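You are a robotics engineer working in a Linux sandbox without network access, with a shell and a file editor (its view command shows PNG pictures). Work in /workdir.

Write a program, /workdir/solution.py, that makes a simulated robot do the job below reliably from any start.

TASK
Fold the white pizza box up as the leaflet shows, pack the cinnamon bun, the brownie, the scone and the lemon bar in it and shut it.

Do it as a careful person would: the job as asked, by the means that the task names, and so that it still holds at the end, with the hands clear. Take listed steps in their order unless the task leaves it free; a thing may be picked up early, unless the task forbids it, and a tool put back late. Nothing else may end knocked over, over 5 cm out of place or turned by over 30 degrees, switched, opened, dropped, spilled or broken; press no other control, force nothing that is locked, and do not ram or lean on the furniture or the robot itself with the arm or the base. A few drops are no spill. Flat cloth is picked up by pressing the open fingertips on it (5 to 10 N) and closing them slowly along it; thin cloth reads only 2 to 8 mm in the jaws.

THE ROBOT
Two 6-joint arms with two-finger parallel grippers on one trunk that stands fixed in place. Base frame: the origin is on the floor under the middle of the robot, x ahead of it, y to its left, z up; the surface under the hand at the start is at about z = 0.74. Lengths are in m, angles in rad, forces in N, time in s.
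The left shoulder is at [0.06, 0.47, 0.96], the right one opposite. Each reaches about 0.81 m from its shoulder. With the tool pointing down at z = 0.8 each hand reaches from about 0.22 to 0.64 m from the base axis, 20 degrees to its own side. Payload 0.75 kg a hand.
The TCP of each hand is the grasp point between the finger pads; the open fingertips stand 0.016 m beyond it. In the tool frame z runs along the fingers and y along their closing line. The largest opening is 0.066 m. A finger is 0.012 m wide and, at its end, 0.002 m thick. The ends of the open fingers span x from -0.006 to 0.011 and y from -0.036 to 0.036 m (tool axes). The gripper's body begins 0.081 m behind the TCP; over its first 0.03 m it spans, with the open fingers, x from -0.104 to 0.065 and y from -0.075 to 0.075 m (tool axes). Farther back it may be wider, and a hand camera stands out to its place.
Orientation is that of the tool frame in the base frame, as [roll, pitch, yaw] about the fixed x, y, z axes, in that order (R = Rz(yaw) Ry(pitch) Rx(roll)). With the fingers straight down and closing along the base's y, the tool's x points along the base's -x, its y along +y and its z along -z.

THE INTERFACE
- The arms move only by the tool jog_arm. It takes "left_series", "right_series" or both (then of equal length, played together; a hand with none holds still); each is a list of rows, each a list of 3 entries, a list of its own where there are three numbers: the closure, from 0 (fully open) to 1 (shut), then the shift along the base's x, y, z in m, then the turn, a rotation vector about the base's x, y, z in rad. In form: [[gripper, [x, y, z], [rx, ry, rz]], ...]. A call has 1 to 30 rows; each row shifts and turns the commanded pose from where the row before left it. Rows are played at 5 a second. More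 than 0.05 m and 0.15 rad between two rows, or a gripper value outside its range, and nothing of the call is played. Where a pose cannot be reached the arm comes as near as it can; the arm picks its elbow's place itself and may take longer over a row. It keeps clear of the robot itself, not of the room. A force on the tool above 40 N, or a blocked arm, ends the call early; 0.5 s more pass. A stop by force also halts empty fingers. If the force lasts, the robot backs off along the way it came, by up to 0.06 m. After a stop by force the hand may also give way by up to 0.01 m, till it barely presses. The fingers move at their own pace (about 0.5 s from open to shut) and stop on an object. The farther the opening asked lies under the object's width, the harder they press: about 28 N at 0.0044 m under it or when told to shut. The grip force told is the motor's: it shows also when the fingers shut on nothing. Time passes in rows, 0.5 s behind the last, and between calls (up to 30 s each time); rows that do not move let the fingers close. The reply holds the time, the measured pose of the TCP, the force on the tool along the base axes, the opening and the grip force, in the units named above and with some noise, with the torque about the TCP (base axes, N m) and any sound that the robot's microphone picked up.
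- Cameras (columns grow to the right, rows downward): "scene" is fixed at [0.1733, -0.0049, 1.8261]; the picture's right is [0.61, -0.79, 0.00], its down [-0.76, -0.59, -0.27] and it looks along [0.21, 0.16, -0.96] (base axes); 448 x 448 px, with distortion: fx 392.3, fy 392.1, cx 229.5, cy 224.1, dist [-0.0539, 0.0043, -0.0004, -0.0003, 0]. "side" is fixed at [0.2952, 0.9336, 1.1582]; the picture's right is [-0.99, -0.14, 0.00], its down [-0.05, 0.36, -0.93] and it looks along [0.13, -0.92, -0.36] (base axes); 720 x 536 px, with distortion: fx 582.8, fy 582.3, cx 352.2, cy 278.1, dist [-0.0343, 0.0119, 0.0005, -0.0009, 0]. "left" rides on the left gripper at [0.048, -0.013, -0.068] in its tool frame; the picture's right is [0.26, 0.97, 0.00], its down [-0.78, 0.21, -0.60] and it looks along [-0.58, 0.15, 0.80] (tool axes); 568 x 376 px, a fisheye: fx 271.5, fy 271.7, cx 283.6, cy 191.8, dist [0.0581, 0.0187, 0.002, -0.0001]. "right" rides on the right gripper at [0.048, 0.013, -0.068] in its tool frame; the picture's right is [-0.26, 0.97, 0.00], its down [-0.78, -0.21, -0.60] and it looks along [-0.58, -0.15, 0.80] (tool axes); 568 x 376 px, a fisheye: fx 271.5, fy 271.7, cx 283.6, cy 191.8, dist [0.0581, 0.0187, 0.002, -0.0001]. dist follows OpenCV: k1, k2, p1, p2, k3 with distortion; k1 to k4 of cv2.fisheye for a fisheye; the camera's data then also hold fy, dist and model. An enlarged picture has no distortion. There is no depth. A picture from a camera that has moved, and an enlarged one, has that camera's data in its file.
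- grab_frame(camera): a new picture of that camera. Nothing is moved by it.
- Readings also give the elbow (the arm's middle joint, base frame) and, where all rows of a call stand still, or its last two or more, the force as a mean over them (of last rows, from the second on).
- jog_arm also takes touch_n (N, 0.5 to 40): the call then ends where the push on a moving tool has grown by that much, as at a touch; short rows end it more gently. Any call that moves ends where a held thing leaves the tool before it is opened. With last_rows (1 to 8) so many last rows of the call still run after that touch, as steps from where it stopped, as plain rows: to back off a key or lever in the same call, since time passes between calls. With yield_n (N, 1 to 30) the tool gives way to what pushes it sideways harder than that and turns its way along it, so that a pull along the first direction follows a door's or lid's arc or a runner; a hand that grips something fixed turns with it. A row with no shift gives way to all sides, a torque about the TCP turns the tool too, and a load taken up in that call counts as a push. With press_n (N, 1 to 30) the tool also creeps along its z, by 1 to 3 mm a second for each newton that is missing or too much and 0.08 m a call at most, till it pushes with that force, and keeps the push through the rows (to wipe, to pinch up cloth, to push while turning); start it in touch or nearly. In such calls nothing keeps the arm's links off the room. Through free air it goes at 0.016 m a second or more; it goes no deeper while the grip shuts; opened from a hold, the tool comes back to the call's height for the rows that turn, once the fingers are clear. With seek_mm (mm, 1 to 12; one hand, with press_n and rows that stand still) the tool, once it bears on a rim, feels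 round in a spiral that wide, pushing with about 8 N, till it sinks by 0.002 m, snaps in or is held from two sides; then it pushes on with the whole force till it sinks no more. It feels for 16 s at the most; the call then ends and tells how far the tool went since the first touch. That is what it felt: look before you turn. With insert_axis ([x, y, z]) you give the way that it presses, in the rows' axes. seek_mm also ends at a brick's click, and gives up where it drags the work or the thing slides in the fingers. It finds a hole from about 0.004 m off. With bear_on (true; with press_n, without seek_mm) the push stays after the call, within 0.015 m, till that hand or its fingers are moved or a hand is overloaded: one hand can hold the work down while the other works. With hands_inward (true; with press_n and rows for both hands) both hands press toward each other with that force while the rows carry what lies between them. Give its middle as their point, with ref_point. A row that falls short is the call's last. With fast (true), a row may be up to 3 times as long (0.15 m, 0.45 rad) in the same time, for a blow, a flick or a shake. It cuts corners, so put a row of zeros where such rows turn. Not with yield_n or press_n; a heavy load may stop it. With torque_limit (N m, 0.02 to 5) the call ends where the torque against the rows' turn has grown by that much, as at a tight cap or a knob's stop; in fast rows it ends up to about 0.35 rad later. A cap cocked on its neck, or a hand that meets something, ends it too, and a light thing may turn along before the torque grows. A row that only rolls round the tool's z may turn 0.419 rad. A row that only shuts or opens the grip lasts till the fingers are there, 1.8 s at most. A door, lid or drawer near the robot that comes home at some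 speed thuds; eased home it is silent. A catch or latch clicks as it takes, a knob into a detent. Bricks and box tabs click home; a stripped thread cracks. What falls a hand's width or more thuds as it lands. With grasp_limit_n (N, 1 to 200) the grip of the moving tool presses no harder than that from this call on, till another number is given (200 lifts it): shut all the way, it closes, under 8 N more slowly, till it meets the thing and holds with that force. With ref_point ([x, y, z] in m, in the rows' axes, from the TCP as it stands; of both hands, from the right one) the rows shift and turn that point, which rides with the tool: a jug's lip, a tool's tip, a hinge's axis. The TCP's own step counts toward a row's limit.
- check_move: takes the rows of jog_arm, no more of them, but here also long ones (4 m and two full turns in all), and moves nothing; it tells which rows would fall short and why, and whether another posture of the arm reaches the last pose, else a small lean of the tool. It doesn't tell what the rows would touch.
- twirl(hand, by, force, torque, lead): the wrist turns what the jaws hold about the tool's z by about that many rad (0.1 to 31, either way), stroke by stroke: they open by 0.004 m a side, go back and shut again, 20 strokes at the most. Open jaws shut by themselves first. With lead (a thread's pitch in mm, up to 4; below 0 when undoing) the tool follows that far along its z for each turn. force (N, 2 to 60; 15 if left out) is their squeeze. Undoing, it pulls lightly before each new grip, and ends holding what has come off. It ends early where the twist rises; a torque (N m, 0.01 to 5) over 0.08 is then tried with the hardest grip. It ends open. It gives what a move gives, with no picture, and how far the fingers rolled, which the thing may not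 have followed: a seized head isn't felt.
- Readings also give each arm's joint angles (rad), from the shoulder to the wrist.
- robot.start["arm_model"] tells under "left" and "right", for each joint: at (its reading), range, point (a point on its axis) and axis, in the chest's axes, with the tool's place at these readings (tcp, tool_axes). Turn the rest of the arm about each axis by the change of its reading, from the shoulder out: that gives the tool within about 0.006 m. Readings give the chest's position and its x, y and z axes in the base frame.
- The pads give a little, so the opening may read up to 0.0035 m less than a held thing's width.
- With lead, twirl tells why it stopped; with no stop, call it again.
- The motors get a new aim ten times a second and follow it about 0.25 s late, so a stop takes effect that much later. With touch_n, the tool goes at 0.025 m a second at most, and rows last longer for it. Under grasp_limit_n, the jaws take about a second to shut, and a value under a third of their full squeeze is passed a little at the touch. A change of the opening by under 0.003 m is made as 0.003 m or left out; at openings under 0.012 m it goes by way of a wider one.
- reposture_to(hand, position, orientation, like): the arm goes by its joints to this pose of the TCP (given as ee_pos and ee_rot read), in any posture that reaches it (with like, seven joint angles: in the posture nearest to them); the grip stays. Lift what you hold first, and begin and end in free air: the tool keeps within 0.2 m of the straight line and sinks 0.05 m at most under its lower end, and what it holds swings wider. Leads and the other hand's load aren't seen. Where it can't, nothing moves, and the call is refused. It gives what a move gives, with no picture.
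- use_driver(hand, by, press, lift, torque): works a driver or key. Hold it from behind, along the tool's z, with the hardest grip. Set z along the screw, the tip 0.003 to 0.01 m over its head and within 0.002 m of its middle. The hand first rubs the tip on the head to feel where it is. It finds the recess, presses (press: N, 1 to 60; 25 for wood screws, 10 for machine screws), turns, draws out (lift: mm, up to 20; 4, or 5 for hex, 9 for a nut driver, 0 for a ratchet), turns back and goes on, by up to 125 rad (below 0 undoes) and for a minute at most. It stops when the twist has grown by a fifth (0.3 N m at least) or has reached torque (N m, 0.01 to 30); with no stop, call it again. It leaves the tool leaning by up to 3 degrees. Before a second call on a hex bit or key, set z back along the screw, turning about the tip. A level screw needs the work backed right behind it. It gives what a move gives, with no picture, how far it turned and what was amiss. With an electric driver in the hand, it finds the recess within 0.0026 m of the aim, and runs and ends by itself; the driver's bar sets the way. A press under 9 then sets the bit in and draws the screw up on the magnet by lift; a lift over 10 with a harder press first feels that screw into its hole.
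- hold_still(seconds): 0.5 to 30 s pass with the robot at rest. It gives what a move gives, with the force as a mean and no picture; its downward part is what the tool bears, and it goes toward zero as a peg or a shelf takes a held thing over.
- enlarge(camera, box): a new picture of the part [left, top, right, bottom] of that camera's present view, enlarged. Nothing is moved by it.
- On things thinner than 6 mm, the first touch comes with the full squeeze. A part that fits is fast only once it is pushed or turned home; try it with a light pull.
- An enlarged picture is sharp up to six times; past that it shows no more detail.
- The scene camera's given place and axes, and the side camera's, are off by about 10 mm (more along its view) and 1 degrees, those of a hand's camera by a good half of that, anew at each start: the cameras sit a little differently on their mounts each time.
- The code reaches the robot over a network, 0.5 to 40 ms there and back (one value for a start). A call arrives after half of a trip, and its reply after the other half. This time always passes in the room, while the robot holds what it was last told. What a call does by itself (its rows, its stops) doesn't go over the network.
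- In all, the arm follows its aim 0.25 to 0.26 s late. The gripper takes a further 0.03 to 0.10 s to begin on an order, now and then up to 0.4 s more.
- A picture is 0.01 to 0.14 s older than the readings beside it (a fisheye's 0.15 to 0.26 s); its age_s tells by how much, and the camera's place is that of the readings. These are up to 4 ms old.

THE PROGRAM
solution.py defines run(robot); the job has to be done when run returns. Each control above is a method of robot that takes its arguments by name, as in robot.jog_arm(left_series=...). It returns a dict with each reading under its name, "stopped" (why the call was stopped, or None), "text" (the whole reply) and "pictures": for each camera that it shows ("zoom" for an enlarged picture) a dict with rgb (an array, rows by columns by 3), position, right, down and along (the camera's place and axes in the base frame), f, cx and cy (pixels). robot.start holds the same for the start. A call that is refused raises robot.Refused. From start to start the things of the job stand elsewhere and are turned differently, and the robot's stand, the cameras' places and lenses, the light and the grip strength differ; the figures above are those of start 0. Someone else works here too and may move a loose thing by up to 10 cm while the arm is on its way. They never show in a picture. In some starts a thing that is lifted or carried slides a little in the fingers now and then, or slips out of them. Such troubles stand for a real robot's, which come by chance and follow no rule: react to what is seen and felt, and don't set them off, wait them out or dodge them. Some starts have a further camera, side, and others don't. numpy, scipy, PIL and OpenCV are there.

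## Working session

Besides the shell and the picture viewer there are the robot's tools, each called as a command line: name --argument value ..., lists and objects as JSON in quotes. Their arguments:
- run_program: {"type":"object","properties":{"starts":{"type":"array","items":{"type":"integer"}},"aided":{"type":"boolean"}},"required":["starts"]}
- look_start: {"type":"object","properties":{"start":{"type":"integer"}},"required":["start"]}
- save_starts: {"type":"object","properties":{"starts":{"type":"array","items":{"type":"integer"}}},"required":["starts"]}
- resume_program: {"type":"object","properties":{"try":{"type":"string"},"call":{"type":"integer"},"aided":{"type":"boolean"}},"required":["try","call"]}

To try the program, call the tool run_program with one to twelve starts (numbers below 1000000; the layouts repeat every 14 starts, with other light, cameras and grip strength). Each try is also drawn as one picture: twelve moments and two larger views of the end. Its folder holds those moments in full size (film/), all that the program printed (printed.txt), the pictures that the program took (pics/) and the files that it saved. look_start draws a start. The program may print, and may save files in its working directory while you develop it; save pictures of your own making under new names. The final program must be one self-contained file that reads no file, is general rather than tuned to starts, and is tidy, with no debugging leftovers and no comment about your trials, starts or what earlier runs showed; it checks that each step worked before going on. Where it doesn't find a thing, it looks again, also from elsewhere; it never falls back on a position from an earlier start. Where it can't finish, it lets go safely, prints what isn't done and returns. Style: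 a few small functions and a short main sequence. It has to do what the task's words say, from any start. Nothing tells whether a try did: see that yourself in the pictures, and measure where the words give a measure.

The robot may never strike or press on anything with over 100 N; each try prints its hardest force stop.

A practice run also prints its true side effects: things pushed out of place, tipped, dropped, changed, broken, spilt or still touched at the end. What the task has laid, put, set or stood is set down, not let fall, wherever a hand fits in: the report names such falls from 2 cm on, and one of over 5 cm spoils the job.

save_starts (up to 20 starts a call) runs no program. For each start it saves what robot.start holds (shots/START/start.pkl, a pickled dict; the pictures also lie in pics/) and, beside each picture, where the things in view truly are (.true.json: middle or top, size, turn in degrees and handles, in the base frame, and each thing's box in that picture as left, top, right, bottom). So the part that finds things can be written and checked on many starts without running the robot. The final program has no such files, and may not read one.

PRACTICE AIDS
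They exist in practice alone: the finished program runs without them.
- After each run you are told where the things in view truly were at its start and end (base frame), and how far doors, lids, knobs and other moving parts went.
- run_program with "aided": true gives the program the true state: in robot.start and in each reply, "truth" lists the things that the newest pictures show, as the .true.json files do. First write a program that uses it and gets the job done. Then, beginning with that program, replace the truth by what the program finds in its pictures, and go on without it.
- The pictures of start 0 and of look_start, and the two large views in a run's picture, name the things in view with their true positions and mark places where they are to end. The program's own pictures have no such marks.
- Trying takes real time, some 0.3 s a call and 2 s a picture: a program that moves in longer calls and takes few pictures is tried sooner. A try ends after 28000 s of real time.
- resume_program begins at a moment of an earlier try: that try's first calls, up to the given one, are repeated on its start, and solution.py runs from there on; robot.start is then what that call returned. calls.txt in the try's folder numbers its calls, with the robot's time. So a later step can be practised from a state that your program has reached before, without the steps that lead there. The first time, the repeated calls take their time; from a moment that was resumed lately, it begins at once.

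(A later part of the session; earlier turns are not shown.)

```bash
cd /workdir && cat src/c_vision.py && cat dev/build.py dev/suffix.py
```

```text
# ---------------------------------------------------------------- vision

def blurred(image, sigma):
    return cv2.GaussianBlur(image.astype('f4'), (0, 0), sigma)


def sample(image, pixels):
    pixels = np.clip(pixels, -1e4, 1e4).astype('f4')
    return cv2.remap(image, pixels[..., 0], pixels[..., 1], cv2.INTER_LINEAR)


class View:
    """A picture and its camera. `card` is 1 on white card, -1 on anything coloured and 0 on the dark robot."""

    def __init__(self, picture):
        self.lens = picture
        self.eye = 1000 * np.array(picture['position'])
        self.axes = Rotation.from_matrix(np.c_[picture['right'], picture['down'], picture['along']]).as_matrix()
        self.rgb = blurred(picture['rgb'], 0.7) + 6
        blue = self.rgb[..., 2]
        warmth = np.log(self.rgb[..., 0] / blue)
        palest_wood = max(0.3, np.percentile(warmth, 4) + 0.27)
        wood = (warmth > palest_wood) & (warmth < palest_wood + 0.47)
        wood |= not wood.any()
        self.warmth = warmth - np.median(warmth[wood])
        card = np.clip(np.minimum(-0.24 - self.warmth, self.warmth + 0.95) / 0.1, -1, 1)
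        self.card = np.minimum(card, np.clip((blue / np.median(blue[wood]) - 1.0) / 0.25, 0, 1))

    def project(self, points, error=np.zeros(6)):
        x, y, z = np.moveaxis((points - self.eye - error[:3]) @ turn(error[3:]) @ self.axes, -1, 0)
        lens, k, off = self.lens, self.lens.get('dist'), np.hypot(x, y) + 1e-9
        if lens.get('model') == 'fisheye':
            angle = np.arctan2(off, z)
            radius = angle * np.polyval([k[3], k[2], k[1], k[0], 1], np.minimum(angle, 1.3) ** 2)
        else:
            radius = off / np.maximum(z, 1)
            if k is not None:
                radius = radius * np.polyval([k[1], k[0], 1], np.minimum(radius, 1) ** 2)
        return np.stack([lens['cx'] + lens['f'] * radius * x / off,
                         lens['cy'] + lens.get('fy', lens['f']) * radius * y / off], -1)

    def border_in_picture(self, points, outward, reach):
        """Where the card really ends near these border points: pixels, normals and which of them were found."""
        pixels = self.project(points)
        normals = (self.project(points + np.cross(outward, Z)) - pixels)[:, ::-1] * (1, -1)
        normals *= np.sign(np.sum(normals * (self.project(points + outward) - pixels), 1))[:, None]
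        normals /= np.linalg.norm(normals, axis=1)[:, None] + 1e-9
        steps = np.arange(-reach - 3, reach + 3.1, 0.5)
        line = pixels[:, None] + steps[:, None] * normals[:, None]
        card, blue = sample(self.card, line), sample(self.rgb[..., 2], line)
        steps, drop = steps[6:-6], blue[:, 5:-7] - blue[:, 7:-5]
        strength = drop * (card[:, :-12] > 0.5) * (card[:, 12:] < -0.5) * np.exp(-0.5 * (steps / reach) ** 2)
        rows, best = np.arange(len(points)), np.clip(strength.argmax(1), 1, len(steps) - 2)
        before, peak, after = (drop[rows, best + k] for k in (-1, 0, 1))
        offset = steps[best] + np.clip(0.25 * (before - after) / (before - 2 * peak + after - 1e-6), -0.5, 0.5)
        return pixels + offset[:, None] * normals, normals, strength[rows, best] > 3

    def align(self, box, reaches):
        """Correct the camera's place by the flat blank's border. Tells whether enough of that fits."""
        points, outward = box.world(BORDER), BORDER_NORMALS @ box.axes().T
        for reach in reaches:
            pixels, normals, found = self.border_in_picture(points, outward, reach)

            def misfit(error):
                across = np.sum((self.project(points[found], error) - pixels[found]) * normals[found], 1)
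                return np.r_[across, error[:3] * 0.02, error[3:] * 10]

            fit = least_squares(misfit, np.zeros(6), loss='cauchy', f_scale=reach / 6, x_scale=[200] * 3 + [1] * 3, max_nfev=20)
            self.eye, self.axes = self.eye + fit.x[:3], turn(fit.x[3:]) @ self.axes
        fitting = outward[found][np.abs(fit.fun[:-6]) < 1]
        self.quality = len(fitting), found.sum(), np.linalg.eigvalsh(fitting.T @ fitting)[1], np.median(np.abs(fit.fun[:-6]))
        return len(fitting) > max(60, 0.8 * found.sum()) and np.linalg.eigvalsh(fitting.T @ fitting)[1] > 12


class Plan:
    """A square of a level plane as a view shows it, in steps of so many mm: x along the columns, y down the rows."""

    def __init__(self, view, centre, half, step):
        self.view, self.step = view, step
        self.corner = np.array(centre, float) - [half, half, 0]
        y, x = np.mgrid[0:2 * half:step, 0:2 * half:step]
        self.points = self.corner + np.stack([x, y, 0 * x], -1)
        self.pixels = view.project(self.points)
        self.card = self.take(view.card)

    def take(self, image):
        return sample(image, self.pixels)

    def project(self, points):
        eye = self.view.eye
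        rays = points - eye
        return (eye - self.corner + rays * (self.corner[2] - eye[2]) / np.minimum(rays[:, 2:], -5))[:, :2] / self.step

    def draw(self, box):
        """The box's white faces and, in black, its cut edges."""
        image = np.zeros(self.card.shape, 'u1')
        axes, origin, layers = box.axes(), box.world([0, 0, 0]), []
        for name, (rotation, shift) in box.frames().items():
            rotation = axes @ rotation
            under = PANELS[name][3] @ rotation[:, :2].T + axes @ shift + origin
            faces = np.array([under, under + CARD * rotation[:, 2]])
            layers.append((under[:, 2].mean(), name, faces, int(rotation[:, 2] @ (self.view.eye - under[0]) > 0)))
        for _, name, faces, seen in sorted(layers, key=lambda layer: layer[0]):
            faces = np.round(16 * self.project(faces.reshape(-1, 3))).astype('i4').reshape(2, -1, 2)
            strips = np.stack([faces[0], np.roll(faces[0], -1, 0), np.roll(faces[1], -1, 0), faces[1]], 1)
            for k, strip in enumerate(strips):
                cv2.fillConvexPoly(image, strip, 0 if k in CUT_EDGES[name] else 1, cv2.LINE_8, 4)
            cv2.fillPoly(image, [faces[seen]], 1, cv2.LINE_8, 4)
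        return image

    def support(self, box):
        """The area of card that the box explains, less what it wrongly covers."""
        return float(np.vdot(self.draw(box).astype('f4'), self.card)) * self.step ** 2

    def mismatch(self, box):
        """The share of the box's outline along which the picture contradicts it."""
        drawn = blurred(cv2.morphologyEx(self.draw(box), cv2.MORPH_CLOSE, np.ones((7, 7), 'u1')), 4 / self.step)
        band = (np.abs(drawn - 0.5) > 0.15) & (np.abs(drawn - 0.5) < 0.45)
        agreement = (np.sign(drawn - 0.5) * self.card)[band]
        return (np.sum(agreement < -0.5) + 30) / (np.sum(np.abs(agreement) > 0.5) + 30)


def search_box(view, box, half, yaws):
    """The box moved to where its outline fits best, within so many mm and among these yaws."""
    plan = Plan(view, [*box.pose[:2], TABLE], half + 400, 5)
    matches = []
    for yaw in yaws:
        drawn = plan.draw(box.altered([*box.pose[:2], yaw])).astype('f4')
        pattern = drawn - 0.8 * cv2.dilate(drawn, np.ones((9, 9), 'u1'))
        margin = half // 5
        _, score, _, spot = cv2.minMaxLoc(cv2.matchTemplate(plan.card, pattern[margin:-margin, margin:-margin], cv2.TM_CCORR))
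        matches.append((score, *(box.pose[:2] + 5 * (np.array(spot) - margin)), yaw))
    return box.altered(max(matches)[1:])


def fit_box(plan, box, ranges, slack=20):
    """Fit the box's pose, and the creases that have a range given, to the plan. What is hidden stays as expected."""
    expected = np.r_[box.pose, [np.clip(box.angle[name], low + 1, high - 1) for name, (low, high) in ranges.items()]]
    bounds = [(value - room, value + room) for value, room in zip(box.pose, (slack, slack, slack / 2))]

    def model(values):
        return box.altered(values[:3], **dict(zip(ranges, values[3:])))

    def cost(values):
        return np.abs(values - expected).sum() - plan.support(model(values))

    best = differential_evolution(cost, bounds + list(ranges.values()), x0=expected, popsize=7, maxiter=40,
                                  mutation=(0.4, 0.9), tol=0, atol=4, seed=0, polish=False).x
    for k, (low, high) in enumerate(ranges.values(), 3):
        best = min([best] + [np.r_[best[:k], angle, best[k + 1:]] for angle in np.arange(low, high, 1.5)], key=cost)
    return model(best)


@dataclass
class Pastry:
    """`seen` is the height of the outline that shows, `period` the turn after which it looks the same,
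    `sure` the least score at which it counts as found and `spot` its place in the tray."""
    name: str
    length: float
    width: float
    seen: float
    period: float
    sure: float
    spot: tuple


PASTRIES = [Pastry('cinnamon bun', 54, 54, 8, 0, 0.62, (-26, -42)), Pastry('lemon bar', 56, 38, 17, 180, 0.51, (35, -37)),
            Pastry('brownie', 48, 48, 12, 90, 0.6, (-30, 25)), Pastry('scone', 49, 49, 23, 0, 0.7, (30, 27))]


def pastry_patterns(pastry, yaw, step):
    """What the pastry's top looks like: on wood and, for the white lemon bar, on card too."""
    reach = int((pastry.length / 2 + 8) / step)
    y, x = step * np.mgrid[-reach:reach + 1, -reach:reach + 1]
    along, across = x * cos(yaw) + y * sin(yaw), y * cos(yaw) - x * sin(yaw)
    outside = (np.maximum(abs(along) - pastry.length / 2, abs(across) - pastry.width / 2) if pastry.period
               else np.hypot(x, y) - pastry.width / 2 + 2 * (pastry.name == 'scone'))
    top, icing = (np.clip(0.5 - (outside + inset) / step, 0, 1).astype('f4') for inset in (0, 2.5))
    return [top - 2 * icing, top - icing] if pastry.name == 'lemon bar' else [top]


def find_pastry(view, pastry, centre, half, foot, step=1.5, taken=()):
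    """How well the pastry fits (up to 1), its foot's middle and its yaw, if it stands `foot` above the table."""
    plan = Plan(view, [*centre[:2], TABLE + foot + pastry.seen], half + 40, step)
    red, green, blue = np.moveaxis(np.log(np.maximum(plan.take(view.rgb), 6)), -1, 0)
    yellow = cv2.medianBlur(green - blue, 3)
    cocoa = cv2.morphologyEx(blurred(red - green - 0.6 * yellow, 1), cv2.MORPH_CLOSE, np.ones((5, 5), 'u1'))
    grain = blurred(np.abs(blurred(green, 1 / step) - blurred(green, 3 / step)), 6 / step) / 0.015
    grain_all_over = cv2.erode(grain, np.ones((int(20 / step),) * 2, 'u1'))
    rimmed = (cv2.dilate(yellow, np.ones((int(50 / step),) * 2, 'u1')) - blurred(yellow, 7 / step)) / 0.3

    def stands_out(image):
        return (blurred(image, 7 / step) - blurred(image, 35 / step)) / 0.06

    image, likeness = {'cinnamon bun': (yellow, np.minimum(stands_out(yellow), grain_all_over - 1)),
                       'scone': (yellow, np.minimum(stands_out(yellow), 2 - grain)),
                       'brownie': (cocoa, stands_out(cocoa) * 1.1),
                       'lemon bar': (np.minimum(yellow, np.median(yellow) + 0.4), rimmed)}[pastry.name]
    for other in taken:
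        likeness[np.linalg.norm(plan.points - other, axis=-1) < 42] = 0
    matches = []
    for yaw in np.arange(0, pastry.period or 1, 5):
        for pattern in pastry_patterns(pastry, yaw, step):
            edge = len(pattern) // 2
            scores = cv2.matchTemplate(image, pattern, cv2.TM_CCOEFF_NORMED) * np.clip(likeness, 0, 1)[edge:-edge, edge:-edge]
            _, score, _, (column, row) = cv2.minMaxLoc(scores)
            matches.append((score, *plan.points[row + edge, column + edge, :2], yaw))
    score, x, y, yaw = max(matches)
    return score, np.array([x, y, TABLE + foot]), yaw


def find_board(view, near):
    """The board within 11 cm of a point, by its edges: it is paler than the table."""
    plan = Plan(view, [*near[:2], TABLE + BOARD], 240, 2)
    green = np.log(np.maximum(plan.take(view.rgb[..., 1]), 6))
    edges = np.clip(green - blurred(green, 4), -0.05, 0.05) / 0.05
    matches = []
    for yaw in np.arange(0, 90, 1.5):
        square = np.abs(Frame([*near[:2], yaw]).local(plan.points[55:-55, 55:-55])[..., :2]).max(-1) < BOARD_HALF
        pattern = square - blurred(square, 4)
        _, score, _, spot = cv2.minMaxLoc(cv2.matchTemplate(edges, pattern / np.abs(pattern).sum(), cv2.TM_CCORR))
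        matches.append((score, *(near[:2] + 2 * (np.array(spot) - 55)), yaw))
    if max(matches)[0] < 0.33:
        raise Failed('the board is not to be seen')
    return Frame(max(matches)[1:])

"""build.py clean | dev [STATE.pkl] [stop=N]"""
import sys,glob
src=''.join(open(f).read() for f in sorted(glob.glob('/workdir/src/[a-z]_*.py'))).rstrip('\n')+'\n'
open('/workdir/dev/final.py','w').write(src)
if sys.argv[1]=='dev':
    opt=dict(a.split('=',1) for a in sys.argv[2:])
    src+='\n\nOPT = %r\n'%opt+open('/workdir/dev/suffix.py').read()
if sys.argv[1]!='only': open('/workdir/solution.py','w').write(src)
compile(src,'solution.py','exec')
import pickle, time, traceback, sys
np.set_printoptions(linewidth=220, suppress=True, precision=1)
_D = dict(calls=0, n=0, truth=[], clock=0, job='', pic=None, log=None)
_NAMES = {'right side': 'near side', 'left side': 'far side', 'right front ear': 'near front ear', 'right back ear': 'near back ear',
          'left front ear': 'far front ear', 'left back ear': 'far back ear', 'front wall': 'front', 'wall top': 'rim', 'inner wall': 'inner',
          'back wall': 'back', 'lid': 'lid', 'right lid wing': 'near wing', 'left lid wing': 'far wing', 'lid flap': 'flap'}
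def _short(n): return ''.join(w[0] for w in n.split()).upper() if ' ' in n else n
def log(*a):
    if _D['log'] is None: _D['log'] = open('trace.txt', 'w')
    print(*a, file=_D['log'], flush=True)
class _P(pickle.Pickler):
    def persistent_id(s, o): return o.__name__ if isinstance(o, type) and globals().get(o.__name__) is o and o.__module__ == __name__ else None
class _U(pickle.Unpickler):
    def persistent_load(s, n): return globals()[n]
def _dump(o, name):
    with open(name, 'wb') as f: _P(f).dump(o)
_call = Arms.call
def _mycall(s, control, **k):
    r = _call(s, control, **k); _D['calls'] += 1; _D['clock'] = r.get('clock', _D['clock'])
    f = sys._getframe(1)
    while f.f_code.co_name in ('play', 'go', 'swing', 'wait', 'rise', 'step_aside', 'scene_view', 'hand_view', 'go_on', '<listcomp>'): f = f.f_back
    where = '%s:%d' % (f.f_code.co_name, f.f_lineno)
    if control in ('grab_frame', 'enlarge'):
        _D['truth'] = r.get('truth') or []; _D['n'] += 1
        p = _D['pic'] = r['pictures']['zoom' if control == 'enlarge' else k['camera']]
        log('  pic', _D['n'], 'call', _D['calls'], k['camera'], where)
        _dump(dict(p=p, truth=_D['truth'], q={h: a.joints for h, a in s.arms.items()}, box=s.box, scene=(s.scene.eye, s.scene.axes)), 'p%03d.pkl' % _D['n'])
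    else:
        B = yawed(s.box.pose[2]).T
        with open('log.pkl', 'ab') as out: pickle.dump(dict(call=_D['calls'], where=where, control=control, moved=[h for h in HANDS if h + '_series' in k], stopped=r['stopped'], clock=r['clock'],
            **{h: dict(q=a.joints, cmd=tuple(a.commanded), load=a.load, wanted=a.wanted, sent=a.sent, heading=a.heading, force=a.aim.force, errors=a.errors.copy()) for h, a in s.arms.items()}), out)
        hs = [h for h in HANDS if control == 'hold_still' or h + '_series' in k or k.get('hand') == h]
        log('c%d %.0fs %s' % (_D['calls'], r['clock'], where), *['| %s e%s F%s o%.1f' % (h[0], (B @ s.arms[h].lag()).round().astype(int), (-B @ s.arms[h].load[:3]).round().astype(int), s.arms[h].opening) for h in hs])
    for l in r['text'].split('\n'):
        if l and not l.startswith(('clock', 'left_', 'right_', 'chest', 'left joints', 'right joints', 'stops so far', 'taken')) and 'of its own' not in l: log('  >>', l[:170])
    return r
Arms.call = _mycall
def _true():
    T = {t['name']: t for t in _D['truth']}; B = T.get('white pizza box')
    return T, (None if B is None else np.array([1000 * B['centre'][0], 1000 * B['centre'][1], wrap(B['yaw'] - 180)])), {_NAMES[n[16:]]: t['now'] for n, t in T.items() if n[16:] in _NAMES}
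_fit = fit_box
def fit_box(plan, box, ranges, *a, **k):
    t = time.process_time(); out = _fit(plan, box, ranges, *a, **k); T, pose, ang = _true()
    im = np.clip(plan.take(plan.view.rgb)[..., ::-1], 0, 255).astype('u1').copy()
    for name, (R, sh) in out.frames().items():
        P = out.world(np.c_[PANELS[name][3], np.full(len(PANELS[name][3]), 1.5)] @ R.T + sh)
        cv2.polylines(im, [np.round(16 * plan.project(P)).astype('i4')], True, (0, 0, 255), 1, cv2.LINE_AA, 4)
    cv2.imwrite('z%03d.png' % _D['n'], np.ascontiguousarray(im.transpose(1, 0, 2)[::-1, ::-1]))
    log('  L%d' % _D['n'], out.pose, 'moved', out.pose - box.pose, 'mis %.2f' % plan.mismatch(out), '' if pose is None else 'err %s' % (out.pose - pose), 'tip %.0f' % out.tip if out.tip else '',
        *['%s=%.0f/%s' % (_short(n), out.angle[n], '%.0f' % ang[n] if n in ang else '?') for n in PANELS if n in ranges or (n in ang and abs(ang[n] - out.angle[n]) > 5)], '%.1fs' % (time.process_time() - t))
    return out
_align = View.align
def _myalign(s, box, reaches):
    e, A = s.eye, s.axes; ok = _align(s, box, reaches); log('  align', ok, np.array(getattr(s, 'quality', 0)), s.eye - e, np.degrees(turn_vector(s.axes @ A.T))); return ok
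View.align = _myalign
_fit_arms = fit_arms
def fit_arms(bot, shots):
    before = bot.box.pose.copy(); r = _fit_arms(bot, shots); log('  fit_arms %.2f' % r, len(shots), 'gauge', bot.box.pose - before)
    for h, a in bot.arms.items(): log('   ', h, a.errors * np.repeat([1000, 1000, 1, 1000, 1, 1000], 3))
    _dump([(a.name, g, v.eye, v.axes) for a, g, v in shots], 'shots.pkl')
    return r
_find = find_pastry
def find_pastry(view, pastry, *a, **k):
    r = _find(view, pastry, *a, **k); t = _true()[0].get(pastry.name)
    log('  food', pastry.name, '%.2f' % r[0], r[1], r[2], *([] if t is None else ['err', r[1][:2] - 1000 * np.array(t['centre'][:2]), 'yaw', t['yaw'], 'tilt', t['tilt']])); return r
_succeeds = succeeds
def succeeds(bot, what, step, *arguments):
    k = [j[0] for j in JOB].index(what)
    if k < _D.get('first', 0): return True
    if k >= int(OPT.get('stop', 99)): raise StopIteration
    _dump(({n: v for n, v in vars(bot).items() if n != 'robot'}, k, _D['calls'], _D['n']), 'job%02d.state' % k)
    log('JOB', k, what, 'call', _D['calls'], '%.0fs' % _D['clock'])
    def traced(*a):
        try: ok = step(*a)
        except Exception as e:
            log('  !!', repr(e)); raise
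        if not ok: log('  !! not yet')
        return ok
    return _succeeds(bot, what, traced, *arguments)
_Bot, _run = Bot, run
def run(robot):
    if 'state' in OPT:
        state, _D['first'], _D['calls'], _D['n'] = _U(open(OPT['state'], 'rb')).load()
        def init(s, robot): vars(s).update(state, robot=robot)
        Bot.__init__ = init
    try: _run(robot)
    except StopIteration: print('stopped as asked')
    except Exception: print(traceback.format_exc()[-1500:])
```

```bash
cd /workdir && cat dev/dry2.py; cat tmp/t.sh; ls runs | tail -30
```

```text
import sys,pickle,glob; sys.path.append('/workdir/dev')
import numpy as np, cv2, final as S, clear as C
from scipy.spatial import cKDTree
np.set_printoptions(linewidth=220,suppress=True,precision=1)
N=int(sys.argv[1]); verbose=len(sys.argv)>2
start=pickle.load(open(f'/workdir/shots/{N}/start.pkl','rb')); park=pickle.load(open(glob.glob(f'/workdir/runs/056_start{14+N}/parked.pkl')[0],'rb')) if N<12 else None
class Robot:
    class Refused(Exception): pass
    start=start
W={}; rows=[0]; Q={'left':[],'right':[]}
def parts(a,q=None,op=None):
    q=a.wanted if q is None else q; p,R=a.tool(q); return C.parts(a.name,p/1000,R,(a.aim.opening if op is None else op)/1000,q)
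def call(s,control,**k):
    if control=='reposture_to': s.arms[k['hand']].joints=np.delete(k['like'],2)*s.arms[k['hand']].signs
    if control=='hold_still': rows[0]+=5*k['seconds']
    if control=='jog_arm':
        rows[0]+=len(k.get('left_series') or k['right_series'])+3
        for a in s.arms.values(): a.joints=a.wanted; a.opening=max(a.aim.opening,W['w'][1]-4 if W.get('food') else 8.5)
    return dict(stopped=None,text='')
S.Arms.call=call
_play=S.Arms.play
def play(s,steps,grip=None,carrying=False):
    now={h:(a.wanted,a.aim) for h,a in s.arms.items()}
    for k,st in enumerate(steps):
        for h,(q,g) in st.items():
            if np.abs(q-now[h][0]).max()>0.5: print('   JUMP',h,now[h][0],q)
        now.update(st); A={h:parts(s.arms[h],q,g.opening) for h,(q,g) in now.items()}
        line=sys._getframe(1)
        while line.f_code.co_name in('go','swing','rise','step_aside'): line=line.f_back
        for h in st:
            d,n=C.static(A[h]); W[h[0]]=min(W.get(h[0],(9,'')),(d,n+':%d'%line.f_lineno)); Q[h].append(now[h][0])
            for a,P in A[h].items():
                for n,d in things(P*1000): W[n]=min(W.get(n,(9,'')),(d/1000,'%s:%s/%s:%d'%(h[0],a,n,line.f_lineno)))
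            if sys._getframe(1).f_code.co_name=='swing':
                for name,(R,t) in s.box.frames().items():
                    poly=S.PANELS[name][3].astype('f4')
                    for a,P in A[h].items():
                        L=(s.box.local(P*1000)-t)@R; dz=np.abs(L[:,2]-1.5)-1.5; m=(dz<15)&(L[:,:2]>poly.min(0)-15).all(1)&(L[:,:2]<poly.max(0)+15).all(1)
                        if m.any():
                            dp=np.array([-cv2.pointPolygonTest(poly,(float(x),float(y)),True) for x,y in L[m,:2]]); key='sw%s%d'%(h[0],line.f_lineno)
                            W[key]=min(W.get(key,(9,'')),(np.hypot(np.maximum(dp,0),np.maximum(dz[m],0)).min()/1000,key+':'+a+'/'+name))
        if k%2==0 and np.linalg.norm(s.left.tool(now['left'][0])[0]-s.right.tool(now['right'][0])[0])<400:
            d,n=C.handhand(A['left'],A['right']); W['hh']=min(W.get('hh',(9,'')),(d,n+':%d'%line.f_lineno))
    _play(s,steps,grip)
    for b in S.boxes_towards(last[0],s.box.pose) if last else []:
        P=np.concatenate([s.box.altered(b.pose).world(np.c_[(o+np.linspace(0,1,20)[:,None,None]*(np.roll(o,-1,0)-o)).reshape(-1,2),np.zeros(20*len(o))]@R.T+t) for name,(R,t) in s.box.frames().items() for o in [S.PANELS[name][3]]])
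        for n,d in things(P): W['c'+n]=min(W.get('c'+n,(9,'')),(d/1000+0.01,'card/%s(-10)'%n))
    last[:]=[s.box.altered()]
last=[]
LEAF={8:((774,-278),(412,-489)),9:((612,-199),(396,-559)),10:((619,-273),(312,-560)),12:((645,-135),(485,-529))}
def things(P):
    out=[]
    if N in LEAF:
        a,b=np.array(LEAF[N],float); u=np.r_[S.unit(b-a),0]; n=np.array([-u[1],u[0],0]); up=n*.454+S.Z*.891; L=(P-[*a,740])@np.c_[u,up,np.cross(u,up)]
        sg=np.sign(np.cross(u,up)@-n); off=np.hypot(np.maximum(np.abs(L[:,0]-210)-210,0),np.maximum(L[:,1]-297,0)); out.append(('leaflet',np.where(off>0,np.hypot(off,L[:,2]),sg*L[:,2]).min()))
    for n,t in T.items():
        if 'yaw' not in t or 'pizza' in n or 'leaflet' in n or n in placed or n==W.get('food',(0,0,0))[-1]: continue
        L=np.abs((P-1000*np.array(t['centre']))@S.yawed(t['yaw']))-500*np.array(t['size']); L[:,2]=P[:,2]-1000*t['centre'][2]-500*t['size'][2]
        out.append((n[:5],np.where(L.max(1)<0,L.max(1),np.linalg.norm(np.maximum(L,0),axis=1)).min()))
    return out
S.Arms.play=play
def look(s,ranges={},slack=20,**e): s.box=s.box.altered(**e); return 0
S.Bot.look=look
def scene_view(s,centre=None,size=0):
    v=S.View(park['scene'] if centre is None else park['food']); v.eye,v.axes=s.scene.eye,s.scene.axes; return v
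S.Bot.scene_view=scene_view
T={t['name']:t for t in __import__('json').load(open(f'/workdir/shots/{N}/pics/000_scene.true.json'))} if park is None else {t['name']:t for t in park['truth']}
if 'bun board' not in T: T['bun board']=dict(centre=[*np.mean([T[p.name]['centre'][:2] for p in S.PASTRIES],0),.745],size=[.17,.18,.01],yaw=T['cinnamon bun']['yaw'])
def find_blank(bot):
    for h,a in bot.arms.items(): bot.reposture(h,a.aside())
    B=T['white pizza box']; bot.box=S.Box([B['centre'][0]*1000,B['centre'][1]*1000,S.wrap(B['yaw']-180)])
    if park:
        v=S.View(park['blank']); bot.box=S.fit_box(S.Plan(v,bot.box.world([0,-70,0]),310,1.5),bot.box,{}); v.align(bot.box,(6,3,2)); bot.scene.eye,bot.scene.axes=v.eye,v.axes
        tp=np.array([B['centre'][0]*1000,B['centre'][1]*1000,S.wrap(B['yaw']-180)]); o=bot.box.world([0,0,0]); R=S.yawed(tp[2]-bot.box.pose[2]); bot.scene.eye=np.r_[tp[:2],740]+R@(bot.scene.eye-o); bot.scene.axes=R@bot.scene.axes; bot.box=S.Box(tp)
    bot.on_table=bot.box.world(S.BORDER)
    return True
def calibrate(bot):
    for hand,arm in bot.arms.items():
        p=start['pictures'][hand]; v=S.View(p); a0=S.Arm(hand,start); t,R=a0.tool(a0.joints); e,Ax=R.T@(v.eye-t),R.T@v.axes; out=[]
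        for point,lx,ly,cl in S.SHOTS[hand]:
            g=bot.aim(point,S.leaning(lx,ly,S.yawed(cl)@S.X),66)
            if not arm.reaches(g): out.append('-'); continue
            bot.swing(**{hand:g}); v.eye,v.axes=g.tcp()+g.axes@e,g.axes@Ax; px=v.project(bot.box.world(S.BORDER))
            m=(px>5).all(1)&(px<[563,300]).all(1); n=S.BORDER_NORMALS[m]; out.append('%d/%d'%(m.sum(),np.linalg.eigvalsh(n.T@n)[1]))
        bot.step_aside(hand); print('  ',hand,*out)
    return True
placed={}
def locate(bot,p):
    t=T[p.name]; return placed.get(p.name,np.r_[np.array(t['centre'][:2])*1000,750]),t['yaw']
def pack(bot,p):
    f,y=locate(bot,p); n=[0]; W['food']=(9,p.name)
    def loc(b,p_,*areas):
        n[0]+=1; return (f,y) if n[0]==1 else (b.box.world([*p.spot,3]),0)
    S.locate=loc; S.Bot.hand_view=lambda s,h:(None,None); S.find_pastry=lambda *a:(1,f,y); h=S.choose_hold(bot,p,f,y); W['w']=(9,h[2]); print('   hold',p.name,'lean %.0f'%np.degrees(np.arccos(-h[0][2,2])),h[2]); ok=S.pack(bot,p); placed[p.name]=f; return ok
S.find_pastries=lambda bot,view:None
_survey=S.survey
def survey(bot):
    if bot.map is None:
        _survey(bot); plan,room,ft=bot.map; im=np.clip(plan.take(plan.view.rgb)[...,::-1],0,255).astype('u1').copy(); im[np.abs(room)<5]=(0,0,255); im[np.abs(ft)<5]=(0,255,255)
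        for pl,col in ((S.FLAT_PLACE,(255,0,0)),(S.FRONT_PLACE,(0,160,0)),(S.LID_PLACE,(0,0,0)),(S.PACKING_PLACE,(255,0,255)),(S.SHUTTING_PLACE,(255,255,0))):
            b=S.Box(pl.goal(bot)); print('   place',b.pose,pl.drawback(bot,b.pose[None]),end=''); cv2.polylines(im,[plan.project(b.world(np.c_[pl.outline,np.zeros(len(pl.outline))])).astype('i4')],True,col)
        print()
        cv2.imwrite(f'/workdir/tmp/room{N}.png',np.ascontiguousarray(im.transpose(1,0,2)[::-1,::-1][40:290]))
    else: bot.step_aside(*S.HANDS)
    return True
S.survey=survey
_push=S.push_board
def push_board(bot,arm,way,along=None):
    sh=way[-1]-way[0]; sh=sh*(1-(30 if along is None else 55)/np.linalg.norm(sh)); names=['bun board']+[p.name for p in S.PASTRIES]; keep={n:T.pop(n) for n in names if n in T}
    _push(bot,arm,way,along); print('   push',way[0],way[-1])
    if arm.name=='right':
        im=park['scene']['rgb']=np.array(park['scene']['rgb']); px=bot.scene.project(bot.board.world(100*S.SQUARE)); c=bot.scene.project(np.array([600,-130,740.])).astype(int)
        cv2.fillConvexPoly(im,px.astype('i4'),im[c[1],c[0]].tolist()); bot.map=None
    for n,t in keep.items(): T[n]=dict(t,centre=list(np.array(t['centre'])+sh/1000))
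S.push_board=push_board
S.find_board=lambda view,near:S.Frame([*(1000*np.array(T['bun board']['centre'][:2])),T['bun board']['yaw']])
_slide=S.slide
def slide(bot,goal):
    _slide(bot,goal)
    if verbose: print('   slid to',bot.box.pose)
S.slide=slide
bot=S.Bot(Robot); seen=set()
for what,step,*args in S.JOB:
    step={'find_blank':find_blank,'calibrate':calibrate,'pack':pack}.get(step.__name__,step); W.clear(); r0=rows[0]
    for q in Q.values(): q.clear()
    try: ok=step(bot,*args)
    except S.Failed as e:
        import traceback; tb=traceback.extract_tb(e.__traceback__); ok='FAILED %s @%s'%(e,[(f.name,f.lineno) for f in tb[1:3]])
    bad=[ '%d:%s'%(v[0]*1000,v[1]) for k,v in W.items() if v[0]<(0.012 if k[:2]=='sw' else 0.015)]
    bad=[b for b in bad if b not in seen]; seen.update(bad)
    if verbose or ok is not True and ok is not np.True_ or bad: print('%-26s'%what[:26],ok,bot.box.pose,'%ds'%((rows[0]-r0)/5),*bad,*(['%s el%.2f p%.2f r%.1f..%.1f'%(h[0],np.array(q)[:,2].min(),np.array(q)[:,4].min(),np.array(q)[:,5].min(),np.array(q)[:,5].max()) for h,q in Q.items() if q] if verbose else []))
    if isinstance(ok,str) and not verbose: break
print('total',rows[0]/5)
#!/bin/bash
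# t.sh RUNPREFIX FROMJOB TOJOB [regex]
for d in /workdir/runs/$1*; do echo "## $(basename $d)"; awk -v a=$2 -v b=$3 '/^JOB/{j=$2} j>=a && j<=b' $d/trace.txt | grep -v "^  pic" | grep -E "${4:-.}" | sed -e 's/\[ */[/g' -e 's/  */ /g' -e 's/ [0-9.]*s$//' | cut -c1-170; done
063_start33
063_start34
063_start35
063_start39
063_start41
063_start42
063_start44
064_start35
064_start41
064_start42
065_start12
066_start22
066_start23
066_start26
067_start36
067_start45
067_start46
067_start47
067_start48
067_start49
068_start38
068_start51
068_start52
068_start53
069_start38
069_start54
069_start55
069_start58
069_start61
069_start66
```

```bash
cd /workdir && tmp/t.sh 069_start38 0 3 | cut -c1-150 | head -150
```

```text
## 069_start38
JOB 0 find the blank call 0
c1 2s reposture:579 | l e[-88 331 68] F[-2 1 -2] o66.0
c2 4s reposture:579 | r e[-161 -237 70] F[-3 -1 -2] o66.0
 L2 [365.7 -258.7 -65.1] moved [-4.3 1.3 -0.1] mis 0.02 err [-4.3 -6.7 -0.1]
 align True [244. 245. 70.3 0.1] [-17. 6.3 2. ] [-0.3 -0.8 0. ]
JOB 1 slide the blank into reach call 4
c5 6s survey:828 | l e[1 0 2] F[-1 -1 4] o66.0 | r e[0 -1 1] F[1 0 0] o66.0
c6 7s reposture:579 | l e[0 0 0] F[-2 1 -2] o66.0
c7 8s reposture:579 | r e[1 -1 -1] F[-1 0 -2] o66.0
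 L3 [365.7 -258.8 -65.1] moved [-0. -0.1 -0. ] mis 0.01 err [-4.3 -6.8 -0.1]
 food brownie 0.85 [435. -5. 750.] 60 err [-5. -8.] yaw -28.0 tilt 0
 food cinnamon bun 0.89 [507.5 -55.5 750. ] 0 err [-4.5 -7.5] yaw -34.0 tilt 0
 food lemon bar 0.75 [560. 22.5 750. ] 50 err [-3. -7.5] yaw 51.0 tilt 0
 food brownie 0.88 [435.5 -4.5 750. ] 60 err [-4.5 -7.5] yaw -28.0 tilt 0
 food scone 0.79 [480.5 72. 750. ] 0 err [-9.5 -8. ] yaw -14.0 tilt 0
c11 13s push_board:973 | r e[-1 1 2] F[-2 5 0] o66.0
c12 14s push_board:974 | r e[0 -1 0] F[1 -1 -2] o66.0
c13 15s feel:913 | r e[1 -3 0] F[-3 8 -20] o66.0
c14 16s push_board:977 | r e[-1 1 3] F[0 0 3] o66.0
c15 18s push_board:978 | r e[0 1 2] F[-3 5 -2] o66.0
c16 19s feel:913 | r e[1 -2 -2] F[-1 1 -14] o66.0
c17 20s feel:913 | r e[2 -2 0] F[-4 10 -17] o66.0
c18 21s push_board:977 | r e[-1 3 2] F[0 -1 2] o66.0
c19 22s push_board:978 | r e[2 2 1] F[-3 7 -2] o66.0
c20 23s feel:913 | r e[2 0 0] F[0 -4 -12] o66.0
c21 24s push_board:977 | r e[1 1 2] F[-1 1 3] o66.0
c22 26s push_board:978 | r e[1 5 8] F[-4 10 -6] o66.0
c23 26s feel:913 | r e[1 5 9] F[0 1 -17] o66.0
c24 27s feel:913 | r e[4 -3 -4] F[1 -5 -3] o66.0
c25 28s feel:913 | r e[4 -6 -5] F[-8 18 -19] o66.0
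c26 29s feel:913 | r e[3 -4 0] F[-12 23 -22] o66.0
c27 30s push_board:977 | r e[3 1 1] F[0 3 2] o66.0
c28 31s push_board:978 | r e[2 3 8] F[-4 10 -5] o66.0
c29 32s feel:913 | r e[3 4 10] F[-3 2 -18] o66.0
c30 33s feel:913 | r e[6 -6 -9] F[1 -7 0] o66.0
c31 34s feel:913 | r e[5 -5 -1] F[-7 15 -16] o66.0
c32 35s push_board:977 | r e[-1 3 5] F[-1 1 2] o66.0
c33 36s push_board:978 | r e[2 4 9] F[-5 11 -4] o66.0
c34 37s push_board:979 | r e[-1 0 1] F[4 -10 4] o66.0
c35 38s push_board:980 | r e[-2 2 3] F[2 -4 3] o66.0
c36 43s survey:828 | l e[-1 1 4] F[1 -1 2] o66.0 | r e[0 1 2] F[0 -3 -2] o66.0
c37 44s reposture:579 | l e[-1 0 0] F[0 -1 -1] o66.0
c38 45s reposture:579 | r e[0 0 0] F[-1 0 -2] o66.0
 L6 [367.4 -256.7 -65.1] moved [1.7 2.2 0. ] mis 0.01 err [-3.6 -6.7 -0.1]
 food brownie 0.87 [517.5 95. 750. ] 55 err [-5.5 -9. ] yaw -36.0 tilt 0
 food cinnamon bun 0.84 [588.5 38.5 750. ] 0 err [-5.5 -7.5] yaw -46.0 tilt 0
 food lemon bar 0.77 [645.5 103. 750. ] 40 err [-3.5 -8. ] yaw 42.0 tilt 0
 food brownie 0.86 [518. 94. 750.] 55 err [-5. -10.] yaw -36.0 tilt 0
 food scone 0.83 [579.5 164.5 750. ] 0 err [-5.5 -7.5] yaw -22.0 tilt 0
c42 48s slide:934 | r e[0 2 1] F[0 5 0] o46.0
 L9 [367.3 -257. -65.2] moved [-0.1 -0.3 -0. ] mis 0.02 err [-3.7 -7. -0.2]
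c44 50s slide:937 | r e[-1 -1 -1] F[-1 -1 -2] o46.0
c45 51s feel:913 | r e[0 -4 2] F[-5 8 -35] o46.0
c46 52s feel:913 | r e[0 -5 0] F[-1 -1 -8] o46.0
c47 53s slide:942 | r e[5 -3 -1] F[-3 0 -22] o46.0
c48 54s feel:913 | r e[4 -3 -1] F[-3 0 -21] o45.8
c49 56s slide:942 | r e[7 -2 1] F[-3 1 -19] o45.6
c50 57s feel:913 | r e[7 -2 1] F[-3 0 -19] o45.6
c51 58s slide:942 | r e[4 -3 -1] F[-2 1 -21] o46.0
c52 59s feel:913 | r e[4 -3 -1] F[-4 1 -21] o46.0
c53 60s feel:913 | r e[4 -3 0] F[-4 8 -23] o46.0
c54 62s slide:942 | r e[2 -2 -1] F[0 -1 -16] o46.0
c55 62s feel:913 | r e[2 -2 0] F[0 1 -16] o46.0
c56 64s slide:942 | r e[3 -2 0] F[-2 2 -22] o46.0
c57 66s slide:943 | r e[2 2 1] F[0 1 3] o46.0
 L10 [406.1 -145.9 -63.8] moved [6.1 -29.9 1.3] mis 0.35 err [-4.9 3.1 2.2]
 L12 [406.9 -156.8 -65.8] moved [-3.1 -0.8 -0.7] mis 0.01 err [-4.1 -7.8 0.2]
c61 69s slide:934 | r e[0 -2 1] F[3 -5 2] o46.0
 L13 [407.1 -156.8 -65.8] moved [0.1 -0. -0. ] mis 0.02 err [-3.9 -7.8 0.2]
c63 71s slide:937 | r e[1 -3 -2] F[0 -1 -1] o46.0
c64 72s feel:913 | r e[2 -5 0] F[-3 6 -26] o46.0
c65 73s slide:942 | r e[5 0 0] F[-3 2 -19] o45.6
c66 74s feel:913 | r e[5 0 0] F[-3 2 -18] o45.8
c67 75s slide:942 | r e[5 -1 -1] F[-4 3 -20] o45.8
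c68 77s slide:943 | r e[3 2 3] F[-1 1 2] o46.0
 L14 [407.3 -122.7 -67.4] moved [7.3 -6.7 -1.6] mis 0.02 err [-3.7 -7.7 -0.4]
c70 78s slide:934 | r e[-1 0 3] F[0 1 3] o46.0
 L15 [407.4 -122.7 -67.4] moved [0.1 -0. -0. ] mis 0.02 err [-3.6 -7.7 -0.4]
c72 80s slide:937 | r e[0 -3 0] F[1 -1 -2] o46.0
c73 81s feel:913 | r e[2 -6 -1] F[-2 7 -25] o46.0
c74 82s slide:942 | r e[5 -3 1] F[0 0 -3] o46.0
c75 84s slide:943 | r e[2 4 5] F[0 1 2] o46.0
 L16 [404.9 -119.5 -68.4] moved [4.9 -3.5 -1. ] mis 0.01 err [-3.1 -7.5 -0.4]
c77 86s slide:934 | r e[-3 2 5] F[-1 2 1] o46.0
 L17 [404.9 -119.5 -68.4] moved [-0. 0. -0.] mis 0.01 err [-3.1 -7.5 -0.4]
c79 88s slide:937 | r e[-1 -4 -1] F[1 -1 -1] o46.0
c80 89s feel:913 | r e[1 -7 0] F[-2 6 -24] o45.8
c81 90s slide:942 | r e[5 -2 0] F[-4 5 -5] o46.0
c82 91s slide:943 | r e[2 1 1] F[0 1 2] o46.0
 L18 [404.8 -118.9 -68.6] moved [4.8 -2.9 -0.1] mis 0.01 err [-4.2 -6.9 -0.6]
c84 93s slide:934 | r e[-4 -1 3] F[-1 5 -1] o46.0
 L19 [405. -118.8 -68.6] moved [0.2 0.1 -0. ] mis 0.02 err [-4. -6.8 -0.6]
c86 95s slide:937 | r e[-2 -3 -3] F[1 0 -2] o46.0
c87 96s feel:913 | r e[-1 -6 0] F[-3 5 -26] o46.0
c88 97s slide:942 | r e[3 -3 0] F[-3 6 -8] o45.8
c89 99s slide:943 | r e[1 3 1] F[-1 0 3] o46.0
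 L20 [405.2 -118.6 -68.7] moved [5.2 -2.6 -0.2] mis 0.01 err [-3.8 -7.6 -0.7]
c91 101s slide:934 | r e[-3 -1 0] F[-1 5 -1] o46.0
 L21 [405.2 -118.6 -68.7] moved [0. 0. 0.] mis 0.01 err [-3.8 -7.6 -0.7]
c93 103s slide:937 | r e[-1 -2 -1] F[1 -1 -2] o46.0
c94 104s feel:913 | r e[1 -6 0] F[-4 4 -23] o46.0
c95 105s slide:942 | r e[4 -1 1] F[-3 6 -4] o46.0
c96 106s slide:943 | r e[0 3 3] F[0 -1 2] o46.0
 L22 [405.1 -117.6 -69. ] moved [5.1 -1.6 -0.3] mis 0.02 err [-2.9 -7.6 0. ]
c98 108s slide:934 | r e[-2 1 1] F[-2 5 -1] o46.0
 L23 [404.8 -117.6 -68.9] moved [-0.2 0. 0. ] mis 0.02 err [-3.2 -7.6 0.1]
c100 110s slide:937 | r e[-1 -2 -1] F[1 0 -2] o46.0
c101 111s feel:913 | r e[1 -4 1] F[-3 6 -26] o46.0
c102 112s slide:942 | r e[3 -1 0] F[-2 3 -4] o45.8
c103 114s slide:943 | r e[0 1 5] F[0 0 3] o46.0
 L24 [404.5 -117.1 -69.1] moved [4.5 -1.1 -0.2] mis 0.01 err [-3.5 -7.1 -0.1]
 !! not yet
c105 118s survey:828 | l e[3 1 -1] F[0 2 3] o66.0 | r e[1 -1 0] F[1 -4 -1] o46.0
c106 118s reposture:579 | l e[1 0 -2] F[-2 -2 -3] o66.0
c107 119s reposture:579 | r e[1 -1 -1] F[-1 0 0] o46.0
 L25 [404.5 -117.1 -69.2] moved [-0.1 0.1 -0. ] mis 0.01 err [-3.5 -7.1 -0.2]
 food brownie 0.86 [522.5 100. 750. ] 55 err [-3.5 -9. ] yaw -33.0 tilt 0
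 food cinnamon bun 0.87 [595. 48. 750.] 0 err [-5. -7.] yaw -43.0 tilt 0
 food lemon bar 0.76 [647.5 114. 750. ] 45 err [-3.5 -9. ] yaw 45.0 tilt 0
 food brownie 0.87 [521.5 99. 750. ] 55 err [-4.5 -10. ] yaw -33.0 tilt 0
 food scone 0.91 [578.5 172.5 750. ] 0 err [-5.5 -7.5] yaw -19.0 tilt 0
c111 123s slide:934 | r e[1 1 -3] F[-3 4 -1] o46.0
 L28 [404.4 -117.1 -69.1] moved [-0. -0.1 0.1] mis 0.01 err [-3.6 -7.1 -0.1]
c113 125s slide:937 | r e[2 -2 -1] F[1 -2 -2] o46.0
c114 126s feel:913 | r e[3 -6 0] F[-4 9 -24] o45.8
c115 127s slide:942 | r e[6 -2 0] F[-6 10 -25] o45.8
c116 129s slide:943 | r e[3 4 4] F[0 0 3] o46.0
 L29 [405.3 -113.2 -69.4] moved [5.3 -1.2 -0.2] mis 0.02 err [-3.7 -7.2 -0.4]
c118 131s slide:934 | r e[0 -1 0] F[-2 5 0] o46.0
 L30 [405.6 -113. -69.4] moved [0.4 0.2 -0. ] mis 0.01 err [-3.4 -7. -0.4]
c120 133s slide:937 | r e[1 -4 -1] F[1 -1 -1] o46.0
c121 134s feel:913 | r e[2 -8 -1] F[-3 6 -23] o45.8
c122 135s slide:942 | r e[4 -1 1] F[-4 8 -7] o46.0
c123 136s slide:943 | r e[2 3 0] F[-2 1 3] o46.0
 L31 [406.2 -112.7 -69.6] moved [6.2 -0.7 -0.1] mis 0.01 err [-3.8 -7.7 -0.6]
c125 138s slide:934 | r e[-1 -1 -1] F[-3 6 -1] o46.0
 L32 [406.3 -112.7 -69.6] moved [0.1 -0. 0. ] mis 0.02 err [-3.7 -7.7 -0.6]
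c127 140s slide:937 | r e[0 -4 0] F[1 -1 -1] o46.0
c128 141s feel:913 | r e[2 -8 1] F[-3 8 -24] o46.0
c129 142s slide:942 | r e[4 -2 0] F[-5 6 -7] o46.0
c130 144s slide:943 | r e[2 1 2] F[-2 1 2] o46.0
 L33 [406.1 -112.6 -69.6] moved [6.1 -0.6 -0.1] mis 0.01 err [-3.9 -7.6 -0.6]
c132 146s slide:934 | r e[-2 -2 -1] F[-1 6 -1] o46.0
 L34 [406.2 -112.5 -69.6] moved [0.1 0. 0. ] mis 0.02 err [-3.8 -7.5 -0.6]
c134 148s slide:937 | r e[1 -3 -3] F[0 -1 -2] o46.0
c135 149s feel:913 | r e[2 -5 0] F[-3 6 -24] o46.0
c136 150s slide:942 | r e[5 1 0] F[0 1 -5] o46.0
c137 151s slide:943 | r e[2 3 3] F[-1 1 3] o46.0
 L35 [406.4 -112.2 -69.6] moved [6.4 -0.2 -0. ] mis 0.02 err [-3.6 -7.2 -0.6]
```

```bash
cd /workdir && tmp/t.sh 069_start66 0 3 'JOB|L[0-9]|!!|food' | cut -c1-150 | head -60; cat runs/069_start66/printed.txt | head -20
```

```text
## 069_start66
JOB 0 find the blank call 0
 L2 [374.8 -251. -65.6] moved [-5.2 -1. -0.6] mis 0.02 err [4.8 1. -0.6]
JOB 1 slide the blank into reach call 4
 L3 [374.6 -250.9 -65.7] moved [-0.3 0.1 -0.1] mis 0.01 err [4.6 1.1 -0.7]
 food brownie 0.88 [447.5 2.5 750. ] 60 err [7.5 -0.5] yaw -28.0 tilt 0
 food cinnamon bun 0.85 [517. -48. 750.] 0 err [5. 0.] yaw -34.0 tilt 0
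 food lemon bar 0.88 [571. 28.5 750. ] 50 err [8. -1.5] yaw 51.0 tilt 0
 food brownie 0.92 [446.5 3. 750. ] 60 err [6.5 0. ] yaw -28.0 tilt 0
 food scone 0.96 [497.5 79.5 750. ] 0 err [7.5 -0.5] yaw -14.0 tilt 0
 L6 [374.7 -251. -65.6] moved [0.1 -0.1 0.1] mis 0.01 err [4.7 1. -0.6]
 L7 [420.1 -125.9 -76.5] moved [-7.9 -29.9 -10.8] mis 0.34 err [5.1 15.1 2.5]
 L9 [421.2 -140.5 -79.8] moved [-1.8 0.5 0.9] mis 0.03 err [6.2 0.5 -0.8]
 L10 [421.1 -140.5 -79.7] moved [-0.1 0. 0.1] mis 0.02 err [6.1 0.5 -0.7]
 L11 [430.5 -114.3 -85.6] moved [2.5 -18.3 -5.9] mis 0.02 err [6.5 -0.3 -0.6]
 L12 [430.3 -114.1 -85.5] moved [-0.2 0.3 0.2] mis 0.02 err [6.3 -0.1 -0.5]
 L13 [432.8 -102.8 -88.1] moved [4.8 -6.8 -2.5] mis 0.02 err [6.8 0.2 -1.1]
 L14 [433.2 -102.8 -88.1] moved [0.4 0.1 0. ] mis 0.02 err [7.2 0.2 -1.1]
 L15 [434. -100.5 -89. ] moved [6. -4.5 -0.9] mis 0.02 err [7. -0.5 -1. ]
 L16 [433.8 -100.4 -88.9] moved [-0.2 0.1 0.1] mis 0.02 err [6.8 -0.4 -0.9]
 L17 [433.3 -99.3 -89.4] moved [5.3 -3.3 -0.4] mis 0.02 err [6.3 -0.3 -0.4]
 L18 [433.2 -99.3 -89.3] moved [-0.1 -0. 0. ] mis 0.02 err [6.2 -0.3 -0.3]
 L19 [433.9 -98.4 -89.7] moved [5.9 -2.4 -0.3] mis 0.02 err [6.9 -0.4 -0.7]
 L20 [433.9 -98.1 -89.7] moved [-0. 0.3 -0. ] mis 0.02 err [6.9 -0.1 -0.7]
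 L21 [434.2 -98. -89.8] moved [6.2 -2. -0.1] mis 0.02 err [7.2 -0. -0.8]
 !! not yet
 L22 [434.2 -98.4 -90. ] moved [-0. -0.4 -0.2] mis 0.01 err [7.2 -0.4 -1. ]
 food brownie 0.89 [492.5 77.5 750. ] 85 err [9.5 -1.5] yaw 0.0 tilt 0
 food cinnamon bun 0.92 [578.5 64.5 750. ] 0 err [8.5 -1.5] yaw -7.0 tilt 0
 food lemon bar 0.87 [589. 156. 750.] 80 err [8. -2.] yaw 78.0 tilt 0
 food brownie 0.95 [491.5 78. 750. ] 0 err [8.5 -1. ] yaw 0.0 tilt 0
 food scone 0.98 [500.5 169.5 750. ] 0 err [8.5 -0.5] yaw 14.0 tilt 0
 L25 [434.1 -98.4 -89.8] moved [-0.1 0. 0.1] mis 0.02 err [7.1 -0.4 -0.8]
 L26 [408.5 -125.2 -91.4] moved [8.5 6.8 -1.4] mis 0.02 err [6.5 0.8 -0.4]
 L27 [408.1 -125.2 -91.3] moved [-0.4 -0. 0.1] mis 0.02 err [6.1 0.8 -0.3]
 L28 [406.1 -127.1 -91.4] moved [6.1 4.9 -0. ] mis 0.02 err [6.1 0.9 -0.4]
 L29 [406.1 -127.7 -91.5] moved [-0. -0.6 -0.1] mis 0.02 err [6.1 0.3 -0.5]
 L30 [405.9 -127.4 -91.6] moved [5.9 4.6 -0.2] mis 0.02 err [6.9 0.6 -0.6]
 L31 [405.7 -127.3 -91.6] moved [-0.1 0. -0. ] mis 0.02 err [6.7 0.7 -0.6]
 L32 [405.6 -127.9 -91.6] moved [5.6 4.1 -0. ] mis 0.02 err [6.6 0.1 -0.6]
 L33 [405.3 -128. -91.7] moved [-0.3 -0.1 -0.1] mis 0.02 err [6.3 -0. -0.7]
 L34 [405.7 -127.6 -91.7] moved [5.7 4.4 -0.1] mis 0.02 err [6.7 0.4 -0.7]
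 L35 [405.4 -127.9 -91.7] moved [-0.3 -0.3 0. ] mis 0.02 err [6.4 0.1 -0.7]
 L36 [405.3 -128.1 -91.8] moved [5.3 3.9 -0.1] mis 0.02 err [6.3 -0.1 -0.8]
 L37 [405.1 -128. -91.7] moved [-0.3 0.1 0.1] mis 0.02 err [6.1 0. -0.7]
 L38 [404.6 -128.4 -91.8] moved [4.6 3.6 -0. ] mis 0.02 err [6.6 0.6 -0.8]
 !! not yet
 L39 [404.5 -128.6 -91.7] moved [-0.2 -0.2 0.1] mis 0.01 err [6.5 0.4 -0.7]
 food brownie 0.90 [492.5 77.5 750. ] 85 err [9.5 -1.5] yaw 0.0 tilt 0
 food cinnamon bun 0.91 [578.5 64.5 750. ] 0 err [8.5 -1.5] yaw -7.0 tilt 0
 food lemon bar 0.88 [589. 156. 750.] 80 err [8. -2.] yaw 78.0 tilt 0
 food brownie 0.95 [491.5 78. 750. ] 0 err [8.5 -1. ] yaw 0.0 tilt 0
 food scone 0.98 [500.5 169.5 750. ] 0 err [8.5 -0.5] yaw 14.0 tilt 0
 L42 [404.3 -128.5 -91.7] moved [-0.1 0.1 -0.1] mis 0.02 err [6.3 0.5 -0.7]
 L43 [404.8 -128.4 -91.9] moved [4.8 3.6 -0.2] mis 0.02 err [6.8 0.6 -0.9]
 L44 [404.8 -128.7 -91.9] moved [-0. -0.3 0. ] mis 0.02 err [6.8 0.3 -0.9]
 L45 [404.7 -128.7 -91.9] moved [4.7 3.3 -0. ] mis 0.02 err [6.7 0.3 -0.9]
 L46 [404.3 -128.5 -91.9] moved [-0.5 0.3 0. ] mis 0.02 err [6.3 0.5 -0.9]
 L47 [404.7 -128.7 -91.9] moved [4.7 3.3 0. ] mis 0.02 err [6.7 0.3 -0.9]
 L48 [404.8 -128.3 -91.9] moved [0.1 0.3 -0.1] mis 0.02 err [6.8 0.7 -0.9]
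Could not slide the blank into reach yet.
Could not slide the blank into reach yet.
Could not slide the blank into reach yet.
Could not slide the blank into reach yet.
Not done: slide the blank into reach; calibrate the arms; place the blank; fold the near side wall; fold the far side wall; fold the far back ear; fold the near back ear; fold the far front ear; fold the near front ear; raise the front wall; roll the front wall over; raise the back wall; turn the far wing in; turn the near wing in; turn the flap in; crease the far wing; crease the near wing; stand the lid up; pack the cinnamon bun; pack the lemon bar; pack the brownie; pack the scone; shut the lid; put the board back
```

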